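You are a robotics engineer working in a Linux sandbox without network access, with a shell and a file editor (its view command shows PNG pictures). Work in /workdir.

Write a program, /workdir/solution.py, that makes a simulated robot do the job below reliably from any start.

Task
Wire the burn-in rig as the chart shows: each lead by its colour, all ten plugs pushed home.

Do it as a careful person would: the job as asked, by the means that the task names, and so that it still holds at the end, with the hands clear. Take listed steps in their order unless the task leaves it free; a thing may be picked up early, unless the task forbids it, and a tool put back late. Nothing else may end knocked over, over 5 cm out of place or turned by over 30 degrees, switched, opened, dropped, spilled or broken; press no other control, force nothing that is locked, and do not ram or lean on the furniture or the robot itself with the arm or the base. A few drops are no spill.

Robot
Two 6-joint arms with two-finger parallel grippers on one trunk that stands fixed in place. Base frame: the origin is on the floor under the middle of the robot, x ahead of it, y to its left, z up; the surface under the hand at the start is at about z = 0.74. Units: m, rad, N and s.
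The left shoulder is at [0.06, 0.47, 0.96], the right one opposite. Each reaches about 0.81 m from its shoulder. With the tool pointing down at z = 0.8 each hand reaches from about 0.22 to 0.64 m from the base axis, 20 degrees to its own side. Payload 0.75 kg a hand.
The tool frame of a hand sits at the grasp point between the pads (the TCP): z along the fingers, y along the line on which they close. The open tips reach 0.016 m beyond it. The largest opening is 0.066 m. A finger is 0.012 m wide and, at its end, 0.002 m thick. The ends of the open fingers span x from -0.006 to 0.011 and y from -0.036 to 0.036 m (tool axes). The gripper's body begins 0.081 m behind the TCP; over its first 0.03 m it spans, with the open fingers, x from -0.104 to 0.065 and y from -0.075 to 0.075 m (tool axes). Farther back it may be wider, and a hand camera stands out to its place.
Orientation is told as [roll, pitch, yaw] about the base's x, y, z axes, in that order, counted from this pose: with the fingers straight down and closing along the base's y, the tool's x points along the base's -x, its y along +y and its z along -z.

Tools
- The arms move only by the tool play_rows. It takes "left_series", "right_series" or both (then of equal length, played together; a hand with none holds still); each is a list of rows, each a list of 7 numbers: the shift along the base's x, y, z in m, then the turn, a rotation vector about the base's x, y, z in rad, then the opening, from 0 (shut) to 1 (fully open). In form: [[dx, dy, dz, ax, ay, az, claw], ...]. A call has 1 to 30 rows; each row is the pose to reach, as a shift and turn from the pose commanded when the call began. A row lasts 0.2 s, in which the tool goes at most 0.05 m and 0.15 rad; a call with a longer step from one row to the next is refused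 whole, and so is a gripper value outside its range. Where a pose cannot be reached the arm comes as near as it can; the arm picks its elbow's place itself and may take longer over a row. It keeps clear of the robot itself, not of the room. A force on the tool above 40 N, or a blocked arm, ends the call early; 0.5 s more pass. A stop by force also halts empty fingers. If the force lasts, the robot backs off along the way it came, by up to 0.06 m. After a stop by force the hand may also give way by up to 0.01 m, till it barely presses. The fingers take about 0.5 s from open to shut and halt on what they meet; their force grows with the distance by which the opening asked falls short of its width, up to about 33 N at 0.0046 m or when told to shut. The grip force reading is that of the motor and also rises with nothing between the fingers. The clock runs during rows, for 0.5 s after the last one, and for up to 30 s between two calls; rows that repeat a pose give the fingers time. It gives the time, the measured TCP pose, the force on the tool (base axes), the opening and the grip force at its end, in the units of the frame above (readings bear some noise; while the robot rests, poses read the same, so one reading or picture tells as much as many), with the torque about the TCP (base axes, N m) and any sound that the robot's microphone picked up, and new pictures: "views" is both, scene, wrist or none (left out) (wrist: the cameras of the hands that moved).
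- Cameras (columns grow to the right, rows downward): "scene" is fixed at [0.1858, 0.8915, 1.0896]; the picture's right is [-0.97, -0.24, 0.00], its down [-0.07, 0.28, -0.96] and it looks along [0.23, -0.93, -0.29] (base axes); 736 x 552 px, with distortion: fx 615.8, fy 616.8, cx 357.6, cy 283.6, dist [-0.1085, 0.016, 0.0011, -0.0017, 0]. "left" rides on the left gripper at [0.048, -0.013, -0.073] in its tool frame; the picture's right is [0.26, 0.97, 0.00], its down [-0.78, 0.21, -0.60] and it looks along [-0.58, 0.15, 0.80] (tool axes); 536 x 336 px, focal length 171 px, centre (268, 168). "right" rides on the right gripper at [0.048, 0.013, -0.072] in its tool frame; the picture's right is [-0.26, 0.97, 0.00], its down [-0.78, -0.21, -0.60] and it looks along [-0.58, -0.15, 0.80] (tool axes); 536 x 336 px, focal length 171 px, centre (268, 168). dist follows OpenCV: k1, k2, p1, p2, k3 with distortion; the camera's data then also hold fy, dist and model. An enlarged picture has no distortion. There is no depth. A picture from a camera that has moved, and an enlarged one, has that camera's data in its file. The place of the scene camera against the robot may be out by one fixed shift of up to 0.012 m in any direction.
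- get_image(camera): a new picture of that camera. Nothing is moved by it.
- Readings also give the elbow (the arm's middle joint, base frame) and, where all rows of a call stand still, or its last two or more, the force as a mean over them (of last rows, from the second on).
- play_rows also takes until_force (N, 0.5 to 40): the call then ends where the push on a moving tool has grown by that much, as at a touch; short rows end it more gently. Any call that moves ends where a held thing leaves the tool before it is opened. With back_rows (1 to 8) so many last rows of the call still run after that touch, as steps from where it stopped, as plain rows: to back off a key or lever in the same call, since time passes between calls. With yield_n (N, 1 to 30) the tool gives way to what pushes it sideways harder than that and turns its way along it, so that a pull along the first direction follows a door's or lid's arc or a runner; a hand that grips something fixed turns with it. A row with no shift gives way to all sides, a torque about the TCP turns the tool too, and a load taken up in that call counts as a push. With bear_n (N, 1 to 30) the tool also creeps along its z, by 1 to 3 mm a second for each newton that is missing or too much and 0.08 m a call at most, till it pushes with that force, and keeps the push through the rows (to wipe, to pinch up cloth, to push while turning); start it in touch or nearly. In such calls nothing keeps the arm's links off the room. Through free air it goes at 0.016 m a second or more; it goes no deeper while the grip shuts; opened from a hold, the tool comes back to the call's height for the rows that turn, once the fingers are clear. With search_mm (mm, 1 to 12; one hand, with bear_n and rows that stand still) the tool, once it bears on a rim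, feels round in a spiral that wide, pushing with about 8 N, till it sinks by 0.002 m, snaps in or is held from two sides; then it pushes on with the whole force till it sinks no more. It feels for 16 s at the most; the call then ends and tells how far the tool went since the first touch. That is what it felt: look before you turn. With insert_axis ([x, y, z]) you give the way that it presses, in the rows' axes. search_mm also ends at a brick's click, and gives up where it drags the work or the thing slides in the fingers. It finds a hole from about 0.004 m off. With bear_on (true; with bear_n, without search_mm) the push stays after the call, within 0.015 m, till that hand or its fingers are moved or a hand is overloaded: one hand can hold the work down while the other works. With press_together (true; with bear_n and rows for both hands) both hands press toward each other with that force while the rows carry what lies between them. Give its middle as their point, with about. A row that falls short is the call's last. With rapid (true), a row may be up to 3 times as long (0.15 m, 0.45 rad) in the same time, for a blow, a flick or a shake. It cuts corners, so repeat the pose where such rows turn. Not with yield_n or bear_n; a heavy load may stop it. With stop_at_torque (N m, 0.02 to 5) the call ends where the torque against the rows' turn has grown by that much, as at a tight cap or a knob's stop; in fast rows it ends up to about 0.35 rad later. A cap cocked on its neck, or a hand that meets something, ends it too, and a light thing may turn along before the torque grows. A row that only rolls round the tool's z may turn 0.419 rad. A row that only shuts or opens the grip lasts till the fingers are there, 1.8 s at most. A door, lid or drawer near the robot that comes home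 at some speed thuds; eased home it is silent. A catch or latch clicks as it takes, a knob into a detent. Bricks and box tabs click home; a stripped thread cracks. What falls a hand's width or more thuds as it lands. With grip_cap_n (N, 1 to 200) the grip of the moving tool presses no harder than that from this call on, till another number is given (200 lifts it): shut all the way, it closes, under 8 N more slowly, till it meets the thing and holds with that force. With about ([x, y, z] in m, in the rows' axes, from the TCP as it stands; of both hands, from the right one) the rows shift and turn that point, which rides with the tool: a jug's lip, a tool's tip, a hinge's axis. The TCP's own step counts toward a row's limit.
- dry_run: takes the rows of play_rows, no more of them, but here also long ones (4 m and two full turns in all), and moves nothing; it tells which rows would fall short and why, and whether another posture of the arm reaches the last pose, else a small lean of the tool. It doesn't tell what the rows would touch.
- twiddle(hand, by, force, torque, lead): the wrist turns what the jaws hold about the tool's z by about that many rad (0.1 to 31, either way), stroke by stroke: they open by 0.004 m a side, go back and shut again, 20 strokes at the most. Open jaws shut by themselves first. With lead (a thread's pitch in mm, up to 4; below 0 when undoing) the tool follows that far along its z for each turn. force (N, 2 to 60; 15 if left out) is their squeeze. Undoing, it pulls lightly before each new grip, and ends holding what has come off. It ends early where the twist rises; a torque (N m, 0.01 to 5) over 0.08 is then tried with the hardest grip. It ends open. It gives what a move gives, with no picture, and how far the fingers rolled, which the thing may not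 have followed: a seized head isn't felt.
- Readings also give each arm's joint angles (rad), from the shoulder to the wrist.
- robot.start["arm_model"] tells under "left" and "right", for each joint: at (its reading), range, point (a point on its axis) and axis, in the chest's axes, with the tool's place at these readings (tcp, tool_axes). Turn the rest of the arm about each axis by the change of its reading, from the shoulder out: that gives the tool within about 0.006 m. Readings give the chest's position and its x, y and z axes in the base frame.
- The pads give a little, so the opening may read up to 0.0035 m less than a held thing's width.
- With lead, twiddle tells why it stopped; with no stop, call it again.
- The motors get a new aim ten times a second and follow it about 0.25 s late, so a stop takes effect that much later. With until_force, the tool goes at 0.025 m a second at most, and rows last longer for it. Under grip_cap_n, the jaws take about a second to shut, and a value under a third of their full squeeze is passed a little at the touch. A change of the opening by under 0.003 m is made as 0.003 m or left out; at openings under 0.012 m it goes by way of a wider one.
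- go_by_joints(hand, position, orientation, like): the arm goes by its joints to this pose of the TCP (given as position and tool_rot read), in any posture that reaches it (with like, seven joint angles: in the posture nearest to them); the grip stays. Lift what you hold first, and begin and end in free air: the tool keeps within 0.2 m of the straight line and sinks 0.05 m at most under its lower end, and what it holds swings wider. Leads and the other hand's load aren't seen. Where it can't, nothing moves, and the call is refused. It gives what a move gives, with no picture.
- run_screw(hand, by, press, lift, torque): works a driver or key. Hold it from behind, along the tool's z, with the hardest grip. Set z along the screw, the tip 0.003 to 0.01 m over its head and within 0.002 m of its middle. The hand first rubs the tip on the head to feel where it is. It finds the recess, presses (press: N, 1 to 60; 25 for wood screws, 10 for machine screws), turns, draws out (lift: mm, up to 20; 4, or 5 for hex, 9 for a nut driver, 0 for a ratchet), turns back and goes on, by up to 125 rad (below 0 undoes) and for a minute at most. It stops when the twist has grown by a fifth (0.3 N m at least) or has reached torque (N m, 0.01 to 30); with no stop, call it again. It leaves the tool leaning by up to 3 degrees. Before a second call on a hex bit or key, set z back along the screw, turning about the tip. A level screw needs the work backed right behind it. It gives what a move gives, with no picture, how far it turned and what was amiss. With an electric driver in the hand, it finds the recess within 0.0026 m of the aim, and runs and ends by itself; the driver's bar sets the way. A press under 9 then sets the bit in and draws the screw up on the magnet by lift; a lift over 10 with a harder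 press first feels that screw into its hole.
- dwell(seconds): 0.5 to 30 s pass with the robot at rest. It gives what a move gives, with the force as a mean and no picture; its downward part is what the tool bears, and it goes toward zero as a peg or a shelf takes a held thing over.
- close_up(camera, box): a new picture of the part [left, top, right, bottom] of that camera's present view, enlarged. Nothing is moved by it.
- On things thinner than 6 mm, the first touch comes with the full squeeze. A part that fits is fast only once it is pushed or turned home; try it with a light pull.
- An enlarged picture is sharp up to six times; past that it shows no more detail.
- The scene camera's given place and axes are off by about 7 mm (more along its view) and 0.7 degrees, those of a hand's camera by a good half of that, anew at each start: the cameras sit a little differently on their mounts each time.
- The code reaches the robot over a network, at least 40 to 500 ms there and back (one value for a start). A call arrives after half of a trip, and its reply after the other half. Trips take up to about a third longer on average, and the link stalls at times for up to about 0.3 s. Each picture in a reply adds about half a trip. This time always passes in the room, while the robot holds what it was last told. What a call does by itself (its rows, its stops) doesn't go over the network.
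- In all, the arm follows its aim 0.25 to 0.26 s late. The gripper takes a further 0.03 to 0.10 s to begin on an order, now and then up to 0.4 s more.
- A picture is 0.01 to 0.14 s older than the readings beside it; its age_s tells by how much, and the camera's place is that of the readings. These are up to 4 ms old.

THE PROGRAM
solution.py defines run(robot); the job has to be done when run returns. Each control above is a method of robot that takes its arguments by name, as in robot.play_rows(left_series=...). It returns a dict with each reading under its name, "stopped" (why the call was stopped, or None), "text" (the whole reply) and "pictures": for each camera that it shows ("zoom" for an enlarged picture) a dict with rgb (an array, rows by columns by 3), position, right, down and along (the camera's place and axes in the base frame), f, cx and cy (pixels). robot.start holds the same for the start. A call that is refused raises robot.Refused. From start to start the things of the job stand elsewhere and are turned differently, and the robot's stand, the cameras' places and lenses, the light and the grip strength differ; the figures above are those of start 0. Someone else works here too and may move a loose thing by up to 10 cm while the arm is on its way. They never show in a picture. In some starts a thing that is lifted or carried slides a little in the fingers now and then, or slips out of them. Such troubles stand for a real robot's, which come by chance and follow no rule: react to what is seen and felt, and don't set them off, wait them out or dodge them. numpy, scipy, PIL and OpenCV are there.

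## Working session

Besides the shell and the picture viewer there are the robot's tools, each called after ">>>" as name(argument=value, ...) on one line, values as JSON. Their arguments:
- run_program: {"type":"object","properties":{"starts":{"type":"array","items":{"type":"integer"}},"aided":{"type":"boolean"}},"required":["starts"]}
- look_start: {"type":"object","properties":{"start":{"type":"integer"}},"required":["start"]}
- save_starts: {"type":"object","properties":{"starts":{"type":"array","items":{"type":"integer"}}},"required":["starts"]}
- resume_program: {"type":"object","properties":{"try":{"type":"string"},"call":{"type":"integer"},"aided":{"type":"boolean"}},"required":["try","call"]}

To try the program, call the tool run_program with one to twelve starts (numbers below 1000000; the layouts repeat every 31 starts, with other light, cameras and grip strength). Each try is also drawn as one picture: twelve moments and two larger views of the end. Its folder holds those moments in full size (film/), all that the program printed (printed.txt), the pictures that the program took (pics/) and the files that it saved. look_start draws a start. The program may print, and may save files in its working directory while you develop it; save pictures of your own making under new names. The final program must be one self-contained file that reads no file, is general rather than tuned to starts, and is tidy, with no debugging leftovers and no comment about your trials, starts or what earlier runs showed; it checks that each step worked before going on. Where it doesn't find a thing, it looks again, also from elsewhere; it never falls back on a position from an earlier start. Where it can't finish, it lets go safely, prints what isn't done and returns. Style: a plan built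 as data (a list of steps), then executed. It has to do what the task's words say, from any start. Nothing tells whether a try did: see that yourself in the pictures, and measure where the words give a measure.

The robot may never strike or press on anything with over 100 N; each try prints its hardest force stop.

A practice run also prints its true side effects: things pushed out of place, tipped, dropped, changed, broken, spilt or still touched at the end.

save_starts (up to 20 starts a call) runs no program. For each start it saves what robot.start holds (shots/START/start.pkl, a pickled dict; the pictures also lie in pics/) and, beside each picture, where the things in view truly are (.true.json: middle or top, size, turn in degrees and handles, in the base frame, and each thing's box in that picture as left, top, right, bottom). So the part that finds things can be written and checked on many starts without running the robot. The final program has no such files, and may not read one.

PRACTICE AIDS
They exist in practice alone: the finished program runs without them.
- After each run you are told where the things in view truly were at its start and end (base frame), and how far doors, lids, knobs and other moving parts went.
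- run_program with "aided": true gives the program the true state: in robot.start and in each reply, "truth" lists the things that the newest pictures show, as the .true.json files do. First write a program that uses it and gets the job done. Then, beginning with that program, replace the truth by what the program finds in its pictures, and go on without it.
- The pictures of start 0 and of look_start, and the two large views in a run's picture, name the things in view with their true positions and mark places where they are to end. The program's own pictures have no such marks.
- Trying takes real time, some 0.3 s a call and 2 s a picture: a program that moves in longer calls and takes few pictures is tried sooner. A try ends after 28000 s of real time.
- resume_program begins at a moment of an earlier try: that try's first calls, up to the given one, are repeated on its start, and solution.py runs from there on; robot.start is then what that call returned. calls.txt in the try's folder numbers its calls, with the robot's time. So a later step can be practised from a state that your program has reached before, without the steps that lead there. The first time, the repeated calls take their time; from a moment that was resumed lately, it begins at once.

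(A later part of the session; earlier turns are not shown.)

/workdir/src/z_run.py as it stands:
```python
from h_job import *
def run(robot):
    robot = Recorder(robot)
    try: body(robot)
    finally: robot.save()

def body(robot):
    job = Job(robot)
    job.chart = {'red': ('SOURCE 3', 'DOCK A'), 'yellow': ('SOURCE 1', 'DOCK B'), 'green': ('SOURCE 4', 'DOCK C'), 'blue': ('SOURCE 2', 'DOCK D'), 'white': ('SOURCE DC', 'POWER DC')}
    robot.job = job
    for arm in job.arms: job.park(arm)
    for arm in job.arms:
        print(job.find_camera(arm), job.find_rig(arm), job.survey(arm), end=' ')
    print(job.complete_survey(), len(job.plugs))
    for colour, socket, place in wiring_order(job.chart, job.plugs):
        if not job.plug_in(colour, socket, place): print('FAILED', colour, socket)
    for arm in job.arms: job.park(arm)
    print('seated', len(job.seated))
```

View /workdir/v/t.png

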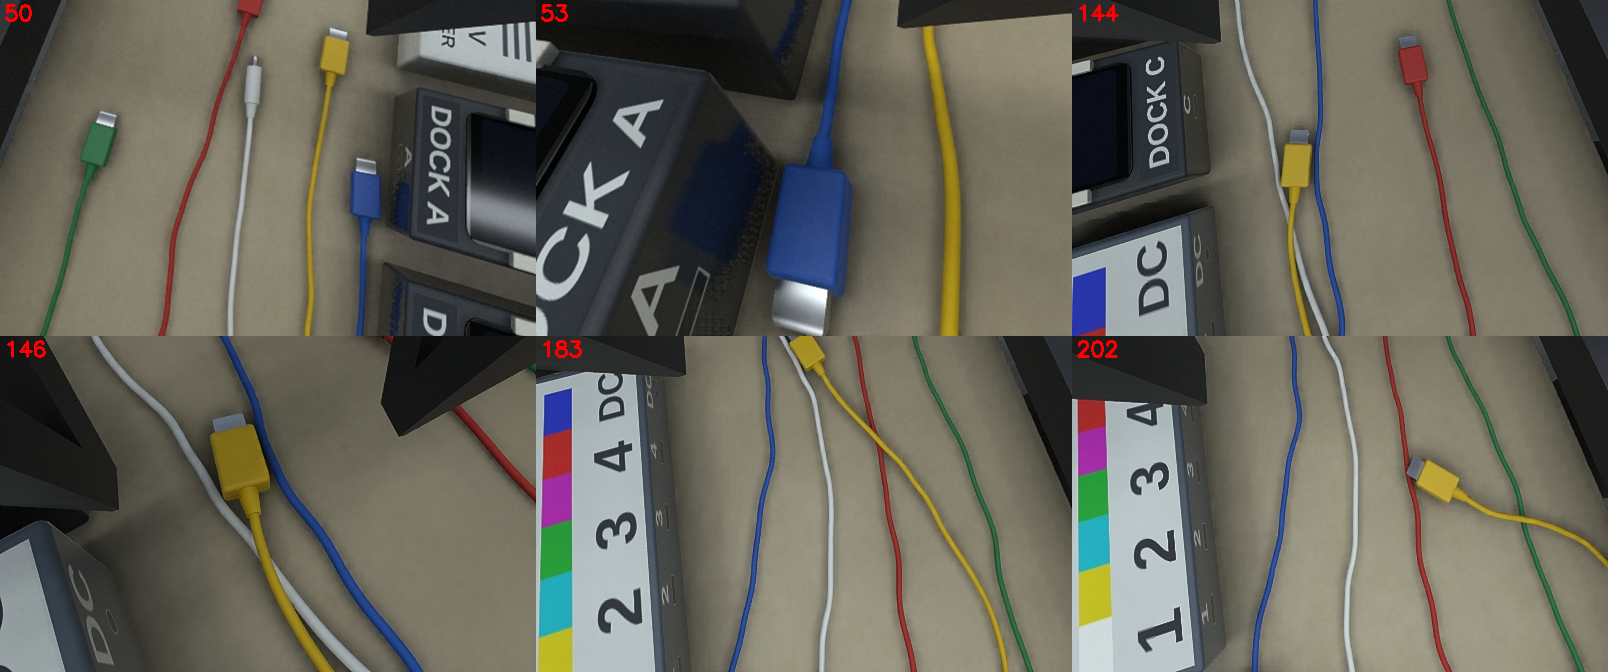

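```bash
cd /workdir && ls -la . src tools runs | head -120 && wc -l src/*.py && cat dev.sh && cat src/a_base.py src/b_rig.py
```

```text
.:
total 120
drwxr-xr-x 10 agent agent  4096 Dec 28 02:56 .
drwxr-xr-x 22 root  root   4096 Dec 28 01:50 ..
drwxr-xr-x  2 agent agent  4096 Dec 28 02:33 cache
-rw-r--r--  1 agent agent   121 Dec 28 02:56 dev.sh
drwxr-xr-x  2 agent agent  4096 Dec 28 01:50 pics
drwxr-xr-x 28 agent agent  4096 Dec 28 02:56 runs
drwxr-xr-x 33 agent agent  4096 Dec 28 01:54 shots
-rw-r--r--  1 agent agent 74685 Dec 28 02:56 solution.py
drwxr-xr-x  2 agent agent  4096 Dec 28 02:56 src
drwxr-xr-x  3 agent agent  4096 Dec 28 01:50 start0
drwxr-xr-x  2 agent agent  4096 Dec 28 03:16 tools
drwxr-xr-x  2 agent agent  4096 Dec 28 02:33 v

runs:
total 112
drwxr-xr-x 28 agent agent 4096 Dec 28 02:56 .
drwxr-xr-x 10 agent agent 4096 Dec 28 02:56 ..
drwxr-xr-x  3 agent agent 4096 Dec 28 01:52 002_start1
drwxr-xr-x  4 agent agent 4096 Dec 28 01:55 004_start0
drwxr-xr-x  4 agent agent 4096 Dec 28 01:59 005_start0
drwxr-xr-x  4 agent agent 4096 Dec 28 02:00 006_start0
drwxr-xr-x  4 agent agent 4096 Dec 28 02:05 007_start0
drwxr-xr-x  4 agent agent 4096 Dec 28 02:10 008_start0
drwxr-xr-x  4 agent agent 4096 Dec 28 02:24 009_start0
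drwxr-xr-x  4 agent agent 4096 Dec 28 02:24 009_start11
drwxr-xr-x  4 agent agent 4096 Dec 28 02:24 009_start23
drwxr-xr-x  4 agent agent 4096 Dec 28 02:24 009_start30
drwxr-xr-x  4 agent agent 4096 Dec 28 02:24 009_start7
drwxr-xr-x  4 agent agent 4096 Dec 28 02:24 009_start8
drwxr-xr-x  4 agent agent 4096 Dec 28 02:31 010_start1
drwxr-xr-x  4 agent agent 4096 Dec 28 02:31 010_start15
drwxr-xr-x  4 agent agent 4096 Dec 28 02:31 010_start2
drwxr-xr-x  4 agent agent 4096 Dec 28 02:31 010_start20
drwxr-xr-x  4 agent agent 4096 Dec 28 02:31 010_start21
drwxr-xr-x  4 agent agent 4096 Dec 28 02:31 010_start27
drwxr-xr-x  4 agent agent 4096 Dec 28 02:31 010_start3
drwxr-xr-x  4 agent agent 4096 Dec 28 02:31 010_start4
drwxr-xr-x  4 agent agent 4096 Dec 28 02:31 010_start5
drwxr-xr-x  4 agent agent 4096 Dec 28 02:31 010_start7
drwxr-xr-x  4 agent agent 4096 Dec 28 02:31 010_start8
drwxr-xr-x  4 agent agent 4096 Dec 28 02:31 010_start9
drwxr-xr-x  4 agent agent 4096 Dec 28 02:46 011_start15
drwxr-xr-x  4 agent agent 4096 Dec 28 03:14 012_start15

src:
total 96
drwxr-xr-x  2 agent agent  4096 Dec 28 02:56 .
drwxr-xr-x 10 agent agent  4096 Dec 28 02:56 ..
-rw-r--r--  1 agent agent  7715 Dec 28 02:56 a_base.py
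-rw-r--r--  1 agent agent 11372 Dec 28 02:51 b_rig.py
-rw-r--r--  1 agent agent 11380 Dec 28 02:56 c_arm.py
-rw-r--r--  1 agent agent  3260 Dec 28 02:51 d_hand.py
-rw-r--r--  1 agent agent  5417 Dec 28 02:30 e_plug.py
-rw-r--r--  1 agent agent  6270 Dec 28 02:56 f_find.py
-rw-r--r--  1 agent agent  8603 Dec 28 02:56 g_plan.py
-rw-r--r--  1 agent agent 18178 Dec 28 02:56 h_job.py
-rw-r--r--  1 agent agent   775 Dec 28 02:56 z_run.py

tools:
total 128
drwxr-xr-x  2 agent agent 4096 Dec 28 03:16 .
drwxr-xr-x 10 agent agent 4096 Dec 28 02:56 ..
-rw-r--r--  1 agent agent 2476 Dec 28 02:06 ba.py
-rw-r--r--  1 agent agent 2412 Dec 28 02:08 base0.py
-rw-r--r--  1 agent agent  253 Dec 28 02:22 build.py
-rw-r--r--  1 agent agent 1954 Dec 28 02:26 cal1.py
-rw-r--r--  1 agent agent 3031 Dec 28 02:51 cal2.py
-rw-r--r--  1 agent agent  954 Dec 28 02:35 col.py
-rw-r--r--  1 agent agent 1158 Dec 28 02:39 det.py
-rw-r--r--  1 agent agent 2299 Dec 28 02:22 exp1.py
-rw-r--r--  1 agent agent 2864 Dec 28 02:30 exp2.py
-rw-r--r--  1 agent agent 7145 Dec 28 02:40 exp3.py
-rw-r--r--  1 agent agent 2574 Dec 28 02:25 fing.py
-rw-r--r--  1 agent agent 1404 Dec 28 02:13 font.py
-rw-r--r--  1 agent agent  935 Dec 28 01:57 geo.py
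-rw-r--r--  1 agent agent 4068 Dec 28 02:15 kin.py
-rw-r--r--  1 agent agent  837 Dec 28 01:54 mont.py
-rw-r--r--  1 agent agent  777 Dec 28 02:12 mr.py
-rw-r--r--  1 agent agent  748 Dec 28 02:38 om.py
-rw-r--r--  1 agent agent 1093 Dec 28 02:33 ortho.py
-rw-r--r--  1 agent agent  518 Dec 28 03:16 pic.py
-rw-r--r--  1 agent agent 3315 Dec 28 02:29 plugdim.py
-rw-r--r--  1 agent agent 1657 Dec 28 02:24 rd.py
-rw-r--r--  1 agent agent 1862 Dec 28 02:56 rec.py
-rw-r--r--  1 agent agent 2355 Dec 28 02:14 rigba.py
-rw-r--r--  1 agent agent 1558 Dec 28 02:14 rigcal.py
-rw-r--r--  1 agent agent 3481 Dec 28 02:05 sfm.py
-rw-r--r--  1 agent agent  514 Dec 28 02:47 stand.py
-rw-r--r--  1 agent agent  907 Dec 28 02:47 steps.py
-rw-r--r--  1 agent agent 1029 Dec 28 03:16 stiff.py
-rw-r--r--  1 agent agent 2702 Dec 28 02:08 trace.py
  175 src/a_base.py
  205 src/b_rig.py
  234 src/c_arm.py
   61 src/d_hand.py
  111 src/e_plug.py
  123 src/f_find.py
  156 src/g_plan.py
  352 src/h_job.py
   18 src/z_run.py
 1435 total
cd /workdir && python tools/build.py solution.py src/[a-y]_*.py tools/rec.py src/z_run.py && python -c "import solution"
import itertools
import math

import cv2
import numpy as np
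from scipy.spatial.transform import Rotation

MM = 0.001
TABLE = 0.74
X, Y, Z = np.eye(3)
trace = lambda *a: None  # DEV


# ---------------------------------------------------------------- poses

def unit(v):
    return v / np.maximum(np.linalg.norm(v, axis=-1, keepdims=True), 1e-12)


def turn(vector):
    return cv2.Rodrigues(np.asarray(vector, float))[0]


def turn_of(matrix):
    return Rotation.from_matrix(matrix).as_rotvec()


def pose(place=(0, 0, 0), axes=None):
    out = np.eye(4)
    out[:3, 3] = place
    if axes is not None:
        out[:3, :3] = axes
    return out


def inverse(frame):
    return pose(-frame[:3, :3].T @ frame[:3, 3], frame[:3, :3].T)


def carry(frame, points):
    return np.asarray(points, float) @ frame[:3, :3].T + frame[:3, 3]


def shifted(frame, shift):
    return pose(frame[:3, 3] + shift, frame[:3, :3])


def nudged(frame, step, pivot=None):
    """The frame shifted by step[:3] and turned by step[3:] about the pivot (its own origin if none)."""
    pivot = frame[:3, 3] if pivot is None else pivot
    spin = turn(step[3:])
    return pose(pivot + spin @ (frame[:3, 3] - pivot) + step[:3], spin @ frame[:3, :3])


def step_between(start, end, pivot=None):
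    """The step for which nudged(start, step, pivot) is end."""
    pivot = start[:3, 3] if pivot is None else pivot
    spin = end[:3, :3] @ start[:3, :3].T
    return np.r_[end[:3, 3] - pivot - spin @ (start[:3, 3] - pivot), turn_of(spin)]


def tool_axes(heading, lean=0.0):
    """Fingers down, the camera looking along the heading, the tips leaning that way."""
    return turn(heading * Z) @ turn(-lean * Y) @ np.diag([-1.0, 1.0, -1.0])


def heading_of(vector):
    return math.atan2(vector[1], vector[0])


def wrapped(angle):
    return (angle + math.pi) % (2 * math.pi) - math.pi


# ---------------------------------------------------------------- pictures

class Picture:
    """One image with its lens; points are given in the camera's own axes."""

    def __init__(self, data):
        self.rgb = np.asarray(data['rgb'], np.float32)
        self.grey = self.rgb.mean(2)
        self.focal = float(data['f'])
        self.centre = np.array([data['cx'], data['cy']], float) - 0.5
        self.size = np.array(self.grey.shape[::-1])
        axes = np.array([data['right'], data['down'], data['along']], float).T
        self.stated = pose(data['position'], Rotation.from_matrix(axes).as_matrix())

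    def pixels(self, points):
        return points[..., :2] / np.maximum(points[..., 2:], 1e-3) * self.focal + self.centre

    def rays(self, pixels):
        flat = (np.asarray(pixels, float) - self.centre) / self.focal
        return np.concatenate([flat, np.ones_like(flat[..., :1])], -1)

    def shows(self, points, margin=0.0):
        pixels = self.pixels(points)
        return (points[..., 2] > 0.02) & ((pixels >= margin) & (pixels <= self.size - 1 - margin)).all(-1)


def sample(image, pixels):
    pixels = np.asarray(pixels, np.float32)
    return cv2.remap(image, pixels[..., 0], pixels[..., 1], cv2.INTER_LINEAR, borderMode=cv2.BORDER_REPLICATE)


def flattened(picture, camera, corner, across, down, size):
    """The picture redrawn on the plane corner + column * across + row * down, and where it covers it."""
    lens = np.array([[picture.focal, 0, picture.centre[0]], [0, picture.focal, picture.centre[1]], [0, 0, 1]])
    warp = lens @ camera[:3, :3].T @ np.c_[across, down, corner - camera[:3, 3]]
    image = cv2.warpPerspective(picture.rgb, warp, size, flags=cv2.INTER_LINEAR | cv2.WARP_INVERSE_MAP)
    seen = cv2.warpPerspective(np.ones(picture.grey.shape, np.uint8), warp, size,
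                               flags=cv2.INTER_NEAREST | cv2.WARP_INVERSE_MAP)
    depth = warp[2, 0] * np.arange(size[0]) + warp[2, 1] * np.arange(size[1])[:, None] + warp[2, 2]
    seen = (seen > 0) & (depth > 0)
    return image * seen[..., None], seen


def nearest_edges(image, pixels, normals, reach, least):
    """How far along each normal the image rises most steeply, and whether it rises by at least that much."""
    steps = np.arange(-int(reach) - 2, int(reach) + 3, dtype=float)
    line = pixels[:, None] + normals[:, None] * steps[:, None]
    side = normals[:, None, ::-1] * [0.7, -0.7]
    profile = (sample(image, line - side) + sample(image, line) + sample(image, line + side)) / 3
    rise = profile[:, 2:] - profile[:, :-2]
    peak = (rise[:, 1:-1] >= rise[:, :-2]) & (rise[:, 1:-1] >= rise[:, 2:])
    best = np.argmax(np.where(peak, rise[:, 1:-1], 0) / (1 + (steps[2:-2] / (reach + 0.5)) ** 2), 1)
    rows = np.arange(len(best))
    before, top, after = rise[rows, best], rise[rows, best + 1], rise[rows, best + 2]
    fraction = 0.5 * (before - after) / np.minimum(before - 2 * top + after, -1e-6)
    return steps[2:-2][best] + np.clip(fraction, -0.5, 0.5), peak[rows, best] & (top > least)


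def fit_camera(prior, pivot, spread, measure, reaches, guess=None):
    """Refine the camera's pose against a model until the model's edges lie on the picture's.

    measure(camera, reach) yields (picture, model points, normals, offsets, weights).  spread is the prior's
    information matrix about the pivot.  Returns the pose, the information that the pictures gave, and the
    number of edge points that agree.
    """
    camera, gained, agreeing = prior if guess is None else guess, np.zeros((6, 6)), 0
    for reach in reaches:
        slopes, misses, weights, widths = [], [], [], []
        for picture, points, normals, offsets, weight in measure(camera, reach):
            local = carry(inverse(camera), points)
            scale = picture.focal / local[:, 2]
            pull = np.c_[normals, -(normals * local[:, :2]).sum(1) / local[:, 2]] * scale[:, None] @ camera[:3, :3].T
            slopes.append(-np.c_[pull, np.cross(points - pivot, pull)])
            misses.append(offsets)
            weights.append(weight / (0.3 ** 2 + (0.15 * MM * scale) ** 2))
            widths.append(np.maximum(0.8, 0.35 * reach * scale))
        if not slopes:
            return prior, np.zeros((6, 6)), 0
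        slopes, misses, weights, widths = map(np.concatenate, (slopes, misses, weights, widths))
        moved, step = step_between(prior, camera, pivot), np.zeros(6)
        for _ in range(5):
            left = (misses - slopes @ step) / widths
            trust = weights / (1 + left ** 2) ** 2
            gained = slopes.T @ (slopes * trust[:, None])
            step = np.linalg.solve(gained + spread, slopes.T @ (trust * misses) - spread @ moved)
        camera, agreeing = nudged(camera, step, pivot), int((abs(left) < 1).sum())
    return camera, gained, agreeing


def likely_poses(picture, camera, pivot, doubt, points, grain, agreement, keep=3):
    """Camera poses within the doubt that suit the picture best, tried in steps of about `grain` pixels."""
    pixels = picture.pixels(carry(inverse(camera), points))
    root = np.linalg.cholesky(doubt)
    slopes = np.stack([(picture.pixels(carry(inverse(nudged(camera, 0.01 * step, pivot)), points)) - pixels).ravel()
                       for step in root.T]) / 0.01
    modes, sizes, _ = np.linalg.svd(slopes / math.sqrt(len(points)), full_matrices=False)
    counts = np.minimum(2.5 * sizes[:4] / (1.5 * grain), [15, 15, 3, 1]).round().astype(int)
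    grids = [np.linspace(-2.5, 2.5, 2 * count + 1) if count else [0.0] for count in counts]
    trials = np.stack(np.meshgrid(*grids), -1).reshape(-1, 4) @ modes[:, :4].T
    score = agreement(pixels + (trials @ slopes).reshape(len(trials), -1, 2), grain) - 0.004 * (trials ** 2).sum(1)
    return [nudged(camera, root @ trials[index], pivot) for index in np.argsort(-score)[:keep]]
from a_base import *
# ---------------------------------------------------------------- the rig and its print

# Outlines of the printed type, 100 units high; a second loop is a hole.
TYPE = {
    '1': '-8,50 -32,34 -32,18 -9,32 -9,-35 -33,-35 -33,-50 33,-50 33,-35 11,-35 11,50',
    '2': '20,45 10,49 -5,50 -19,46 -29,35 -33,22 -15,21 -9,33 2,35 11,31 14,21 11,13 5,6 -17,-13 -28,-26 -34,-37 '
         '-34,-50 34,-50 34,-34 -11,-34 -4,-23 23,0 31,13 33,25 29,38',
    '3': '-12,49 -26,40 -33,24 -15,23 -10,32 0,35 10,32 14,23 12,14 5,9 -9,8 -9,-6 5,-7 13,-12 16,-21 11,-32 0,-35 '
         '-11,-32 -17,-21 -35,-22 -29,-37 -18,-47 0,-50 14,-48 26,-42 34,-30 35,-19 31,-8 23,-2 13,1 27,9 32,21 '
         '30,35 24,43 14,48 2,50',
    '4': '4,50 -38,-14 -38,-29 7,-29 7,-50 26,-50 26,-29 38,-29 38,-15 26,-15 26,50 | 7,31 7,-15 -22,-15',
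    'A': '-12,50 -48,-50 -28,-50 -19,-25 19,-25 28,-50 48,-50 12,50 | 0,33 14,-9 -14,-9',
    'B': '-44,50 -44,-50 8,-50 26,-46 38,-38 44,-24 41,-10 34,-3 21,2 33,9 38,22 35,36 25,46 5,50 | '
         '-23,-7 8,-7 18,-10 23,-21 19,-30 7,-34 -23,-34 | -23,34 3,34 14,31 18,21 14,12 5,9 -23,9',
    'C': '20,47 1,50 -19,46 -34,35 -42,21 -45,1 -42,-21 -33,-37 -17,-47 1,-50 20,-47 35,-39 46,-23 29,-17 20,-29 '
         '2,-34 -12,-30 -21,-20 -25,0 -22,18 -13,30 1,34 18,30 27,19 45,24 35,40',
    'D': '-44,50 -44,-50 0,-50 16,-46 28,-39 38,-27 43,-10 43,12 39,25 32,36 20,44 8,48 -6,50 | '
         '-24,34 -6,34 9,30 18,22 23,9 23,-8 19,-19 12,-28 -2,-34 -24,-34',
    'E': '-40,50 -40,-50 40,-50 40,-34 -20,-34 -20,-7 32,-7 32,9 -20,9 -20,34 37,34 37,50',
    'K': '-45,50 -45,-50 -24,-50 -24,-13 -13,-5 22,-50 46,-50 1,8 42,50 19,50 -24,5 -24,50',
    'O': '-18,47 -34,38 -44,24 -48,1 -44,-22 -35,-37 -20,-47 0,-50 18,-47 33,-39 43,-25 48,-1 45,20 36,36 21,46 '
         '0,50 | 0,34 14,30 23,21 28,1 24,-19 15,-30 0,-34 -15,-30 -24,-19 -28,0 -24,20 -15,30',
    'P': '-41,50 -41,-50 -21,-50 -21,-15 8,-15 24,-11 35,-2 41,17 37,33 27,45 6,50 | '
         '-21,34 4,34 16,30 20,18 16,5 4,1 -21,1',
    'R': '-43,50 -43,-50 -23,-50 -23,-11 0,-11 23,-50 45,-50 19,-8 34,1 42,19 38,35 27,46 7,50 | '
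         '-23,34 5,34 17,30 21,20 17,9 6,5 -23,5',
    'S': '-16,48 -29,42 -37,26 -35,12 -26,2 -10,-4 12,-10 20,-17 19,-28 11,-33 -2,-34 -14,-30 -21,-20 -40,-24 '
         '-32,-41 -18,-48 0,-50 18,-48 32,-40 40,-24 37,-9 26,2 -11,13 -17,22 -12,32 0,35 12,32 19,24 37,27 '
         '30,41 17,48 0,50',
    'U': '-42,50 -42,-14 -37,-33 -24,-45 -1,-50 23,-45 37,-33 42,-14 42,50 22,50 22,-12 16,-28 0,-34 -16,-28 '
         '-22,-12 -22,50',
    'W': '-66,50 -43,-50 -18,-50 0,27 18,-50 43,-50 66,50 47,50 30,-30 11,50 -11,50 -30,-30 -47,50',
}

# The rig's frame lies on the table under socket 3: x into the boxes, y along them to the left, z up.
SOCKETS = {'POWER DC': 385, 'DOCK A': 285, 'DOCK B': 175, 'SOURCE 1': 84, 'SOURCE 2': 42, 'SOURCE 3': 0,
           'SOURCE 4': -42, 'SOURCE DC': -84, 'DOCK C': -175, 'DOCK D': -285}
SOCKET_HEIGHT = 28 * MM
RIG_TOP = 58.3 * MM
RIG_ENDS = (-330 * MM, 420 * MM)
COLOUR_BAR = ((220, 210, 40), (50, 200, 210), (50, 190, 60), (210, 60, 200), (220, 60, 55), (60, 70, 215))


def socket_place(name):
    return np.array([0, SOCKETS[name] * MM, SOCKET_HEIGHT])


def glyph(letter, right, up, height):
    return [np.array([point.split(',') for point in loop.split()], float) * height / 100 + [right, up]
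            for loop in TYPE[letter].split('|')]


def oblong(right, up, width, height):
    return np.array([[-1, -1], [1, -1], [1, 1], [-1, 1]]) * [width / 2, height / 2] + [right, up]


def disc(right, up, diameter):
    angles = np.linspace(0, 2 * math.pi, 24, endpoint=False)
    return np.c_[np.cos(angles), np.sin(angles)] * diameter / 2 + [right, up]


def rig_marks():
    """All print as (face, loops, light on dark?, stroke width), in mm to the right and up as it is read."""
    marks = []

    def write(face, letters, light):
        for letter, right, up, height in letters:
            height *= {'C': 1.03, 'O': 1.03, '3': 1.005, 'D': 0.985, 'K': 1.025}.get(letter, 1)
            marks.append((face, glyph(letter, right, up, height), light, 0.18 * height))

    for name, place in SOCKETS.items():
        box, label = name.split()
        at, light = -place, box != 'POWER'
        if label == 'DC':
            write('front', [('D', at - 6.75, 46, 13.65), ('C', at + 6.95, 46, 13.65)], light)
            marks.append(('rim', [disc(at, 28, 8.1), disc(at, 28, 6.3)], True, 0.9) if light else
                         ('rim', [disc(at, 28, 6.8)], False, 3.0))
        else:
            nudge = {'1': 0.15, '2': -0.3, '3': -0.3, 'A': -0.2, 'C': -0.1}.get(label, 0)
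            write('front', [(label, at + nudge, 46.05, 13.85)], light)
            marks.append(('rim', [oblong(at, 28, 16.9, 7.3), oblong(at, 28, 15.0, 5.3)], True, 0.9))
        if box == 'DOCK':
            first = -28.7 if label in 'ABC' else -28.8
            offsets = (0, 13.2, 26.75, 40.1, {'A': 57.1, 'B': 57.6, 'C': 57.45, 'D': 57.65}[label])
            write('top', [(c, at + first + o, 16.1, 12.65) for c, o in zip('DOCK' + label, offsets)], True)
        elif box == 'POWER':
            write('top', [(c, at + o, 19.4, 9.0) for c, o in zip('POWER', (-20.1, -10.9, 0.15, 10.85, 19.9))], False)
            marks += [('top', [oblong(at, 58.35 + 7.7 * i, 42.1, 3.2)], False, 3.2) for i in range(7)]
        elif label == 'DC':
            write('top', [('D', at - 8.7, 22.6, 16.95), ('C', at + 8.55, 22.6, 16.95)], False)
        else:
            nudge = {'1': 0.45, '2': -0.4, '3': -0.5}.get(label, 0)
            write('top', [(label, at + nudge, 22.65, 24.5)], False)
    marks.append(('top', [oblong(0, 54.7, 210.2, 99.3)], True, 4.0))
    return marks


def on_face(face, flat):
    flat = np.asarray(flat, float) * MM
    right, up = flat[..., 0], flat[..., 1]
    if face == 'top':
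        return np.stack([up, -right, np.full_like(up, RIG_TOP)], -1)
    return np.stack([np.full_like(up, -0.45 * MM if face == 'rim' else 0), -right, up], -1)


def rig_edges():
    """Points on the print's edges, their directions (the light side to the left) and stroke widths."""
    points, tangents, strokes = [], [], []
    for face, loops, light, stroke in rig_marks():
        for index, loop in enumerate(loops):
            if (cv2.contourArea(loop.astype(np.float32), True) > 0) != ((index == 0) == light):
                loop = loop[::-1]
            for start, end in zip(loop, np.roll(loop, -1, 0)):
                count = max(1, round(np.linalg.norm(end - start) / max(1.2, stroke * 0.7)))
                points.append(on_face(face, start + (end - start) * ((np.arange(count) + 0.5) / count)[:, None]))
                tangents += [unit(on_face(face, end) - on_face(face, start))] * count
                strokes += [stroke * MM] * count
    return np.concatenate(points), np.array(tangents), np.array(strokes)


RIG_EDGES = rig_edges()


def rig_lines(picture, camera, free):
    """The print's edge points that a picture shows: their numbers, pixels, normals and stroke widths in pixels."""
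    points, tangents, strokes = RIG_EDGES
    outward = np.where(points[:, 2:] < RIG_TOP - MM, -X, Z)
    local = carry(inverse(camera), points)
    chosen = np.flatnonzero(free & ((unit(camera[:3, 3] - points) * outward).sum(1) > 0.12) & picture.shows(local, 4))
    local, tangents = local[chosen], tangents[chosen]
    pixels = picture.pixels(local)
    normals = unit(picture.pixels(local + 0.1 * MM * tangents @ camera[:3, :3]) - pixels)[:, ::-1] * [1, -1]
    inward = np.cross(outward[chosen], tangents) * strokes[chosen, None]
    return chosen, pixels, normals, ((picture.pixels(local + inward @ camera[:3, :3]) - pixels) * normals).sum(1)


def measure_rig(pictures, camera, reach, unhidden):
    points, free = RIG_EDGES[0], unhidden.copy()
    for picture in sorted(pictures, key=lambda p: -p.focal):
        chosen, pixels, normals, widths = rig_lines(picture, camera, free)
        if not len(chosen):
            continue
        free[chosen] = False
        span = max(1.5, reach * picture.focal / np.median(carry(inverse(camera), points[chosen])[:, 2]))
        offsets, found = nearest_edges(picture.grey, pixels, normals, span, 14)
        found &= widths > 1.0
        weights = np.clip(widths[found] / 3, 0, 1) ** 2 * 0.3
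        yield picture, points[chosen[found]], normals[found], offsets[found], weights


def sight_rig(pictures, camera, pivot, doubt, unhidden):
    """The camera's pose from the rig's print, the information in it, and the share of the print that agrees."""
    spread, picture = np.linalg.inv(doubt), pictures[-1]
    chosen, _, normals, widths = rig_lines(picture, camera, unhidden)
    kept = np.flatnonzero(widths > 1.3)
    if len(kept) < 40:
        return camera, np.zeros((6, 6)), 0.0
    kept = kept[::1 + len(kept) // 250]
    points, normals, widths = RIG_EDGES[0][chosen[kept]], normals[kept], widths[kept]

    def agreement(pixels, blur):
        smooth = cv2.GaussianBlur(picture.grey, (0, 0), blur)
        across = normals * np.minimum(widths / 2, 2 * blur)[:, None]
        return np.clip(sample(smooth, pixels + across) - sample(smooth, pixels - across), -40, 40).mean(1) / 40

    blur = max(0.7, np.median(widths) / 3)
    guesses = likely_poses(picture, camera, pivot, doubt, points, blur, agreement)
    fits = [fit_camera(camera, pivot, spread, lambda c, reach: measure_rig(pictures, c, reach, unhidden),
                       np.array([3, 2, 1.3, 0.8, 0.5]) * MM, guess) for guess in guesses]
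    camera, information, _ = max(fits, key=lambda fit: fit[2])
    share = agreement(picture.pixels(carry(inverse(camera), points))[None], 0.7)[0]
    return camera, information, share


def source_label(scale):
    """The source's top as it looks from above, with x up and y to the left."""
    image = np.full((int(120 * scale * 4), int(230 * scale * 4), 3), 60, np.uint8)

    def paint(loops, colour):
        cv2.fillPoly(image, [np.int32((loop * [1, -1] + [115, 115]) * scale * 4) for loop in loops], colour)

    paint([oblong(0, 55, 210, 100)], (220, 220, 220))
    for index, colour in enumerate(COLOUR_BAR):
        paint([oblong(-55 + 27.5 * index, 57.7, 27.5, 18)], colour)
    for face, loops, light, _ in rig_marks():
        if face == 'top' and not light and abs(loops[0][:, 0]).max() < 105:
            paint(loops, (60, 60, 60))
    return cv2.resize(image, None, fx=0.25, fy=0.25, interpolation=cv2.INTER_AREA).astype(np.float32)


def search_rig(picture, camera):
    """The rig's rough pose in the base frame from the label on the source, and how well it matches."""
    cell, best = 2 * MM, (-1.0, None)
    label = source_label(MM / cell)
    for heading in np.radians(np.arange(-24, 25, 2.0)):
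        axes = turn(heading * Z)
        corner = np.array([0.5, 0, TABLE + RIG_TOP]) + axes @ [0.3, 0.42, 0]
        image, _ = flattened(picture, camera, corner, -cell * axes[:, 1], -cell * axes[:, 0], (420, 260))
        score = cv2.matchTemplate(image, label, cv2.TM_CCOEFF_NORMED)
        row, column = np.unravel_index(np.argmax(np.nan_to_num(score)), score.shape)
        if score[row, column] > best[0]:
            place = corner - axes @ [(row - 0.5) * cell + 115 * MM, (column - 0.5) * cell + 115 * MM, RIG_TOP]
            best = float(score[row, column]), pose(place, axes)
    return best[1], best[0]
```

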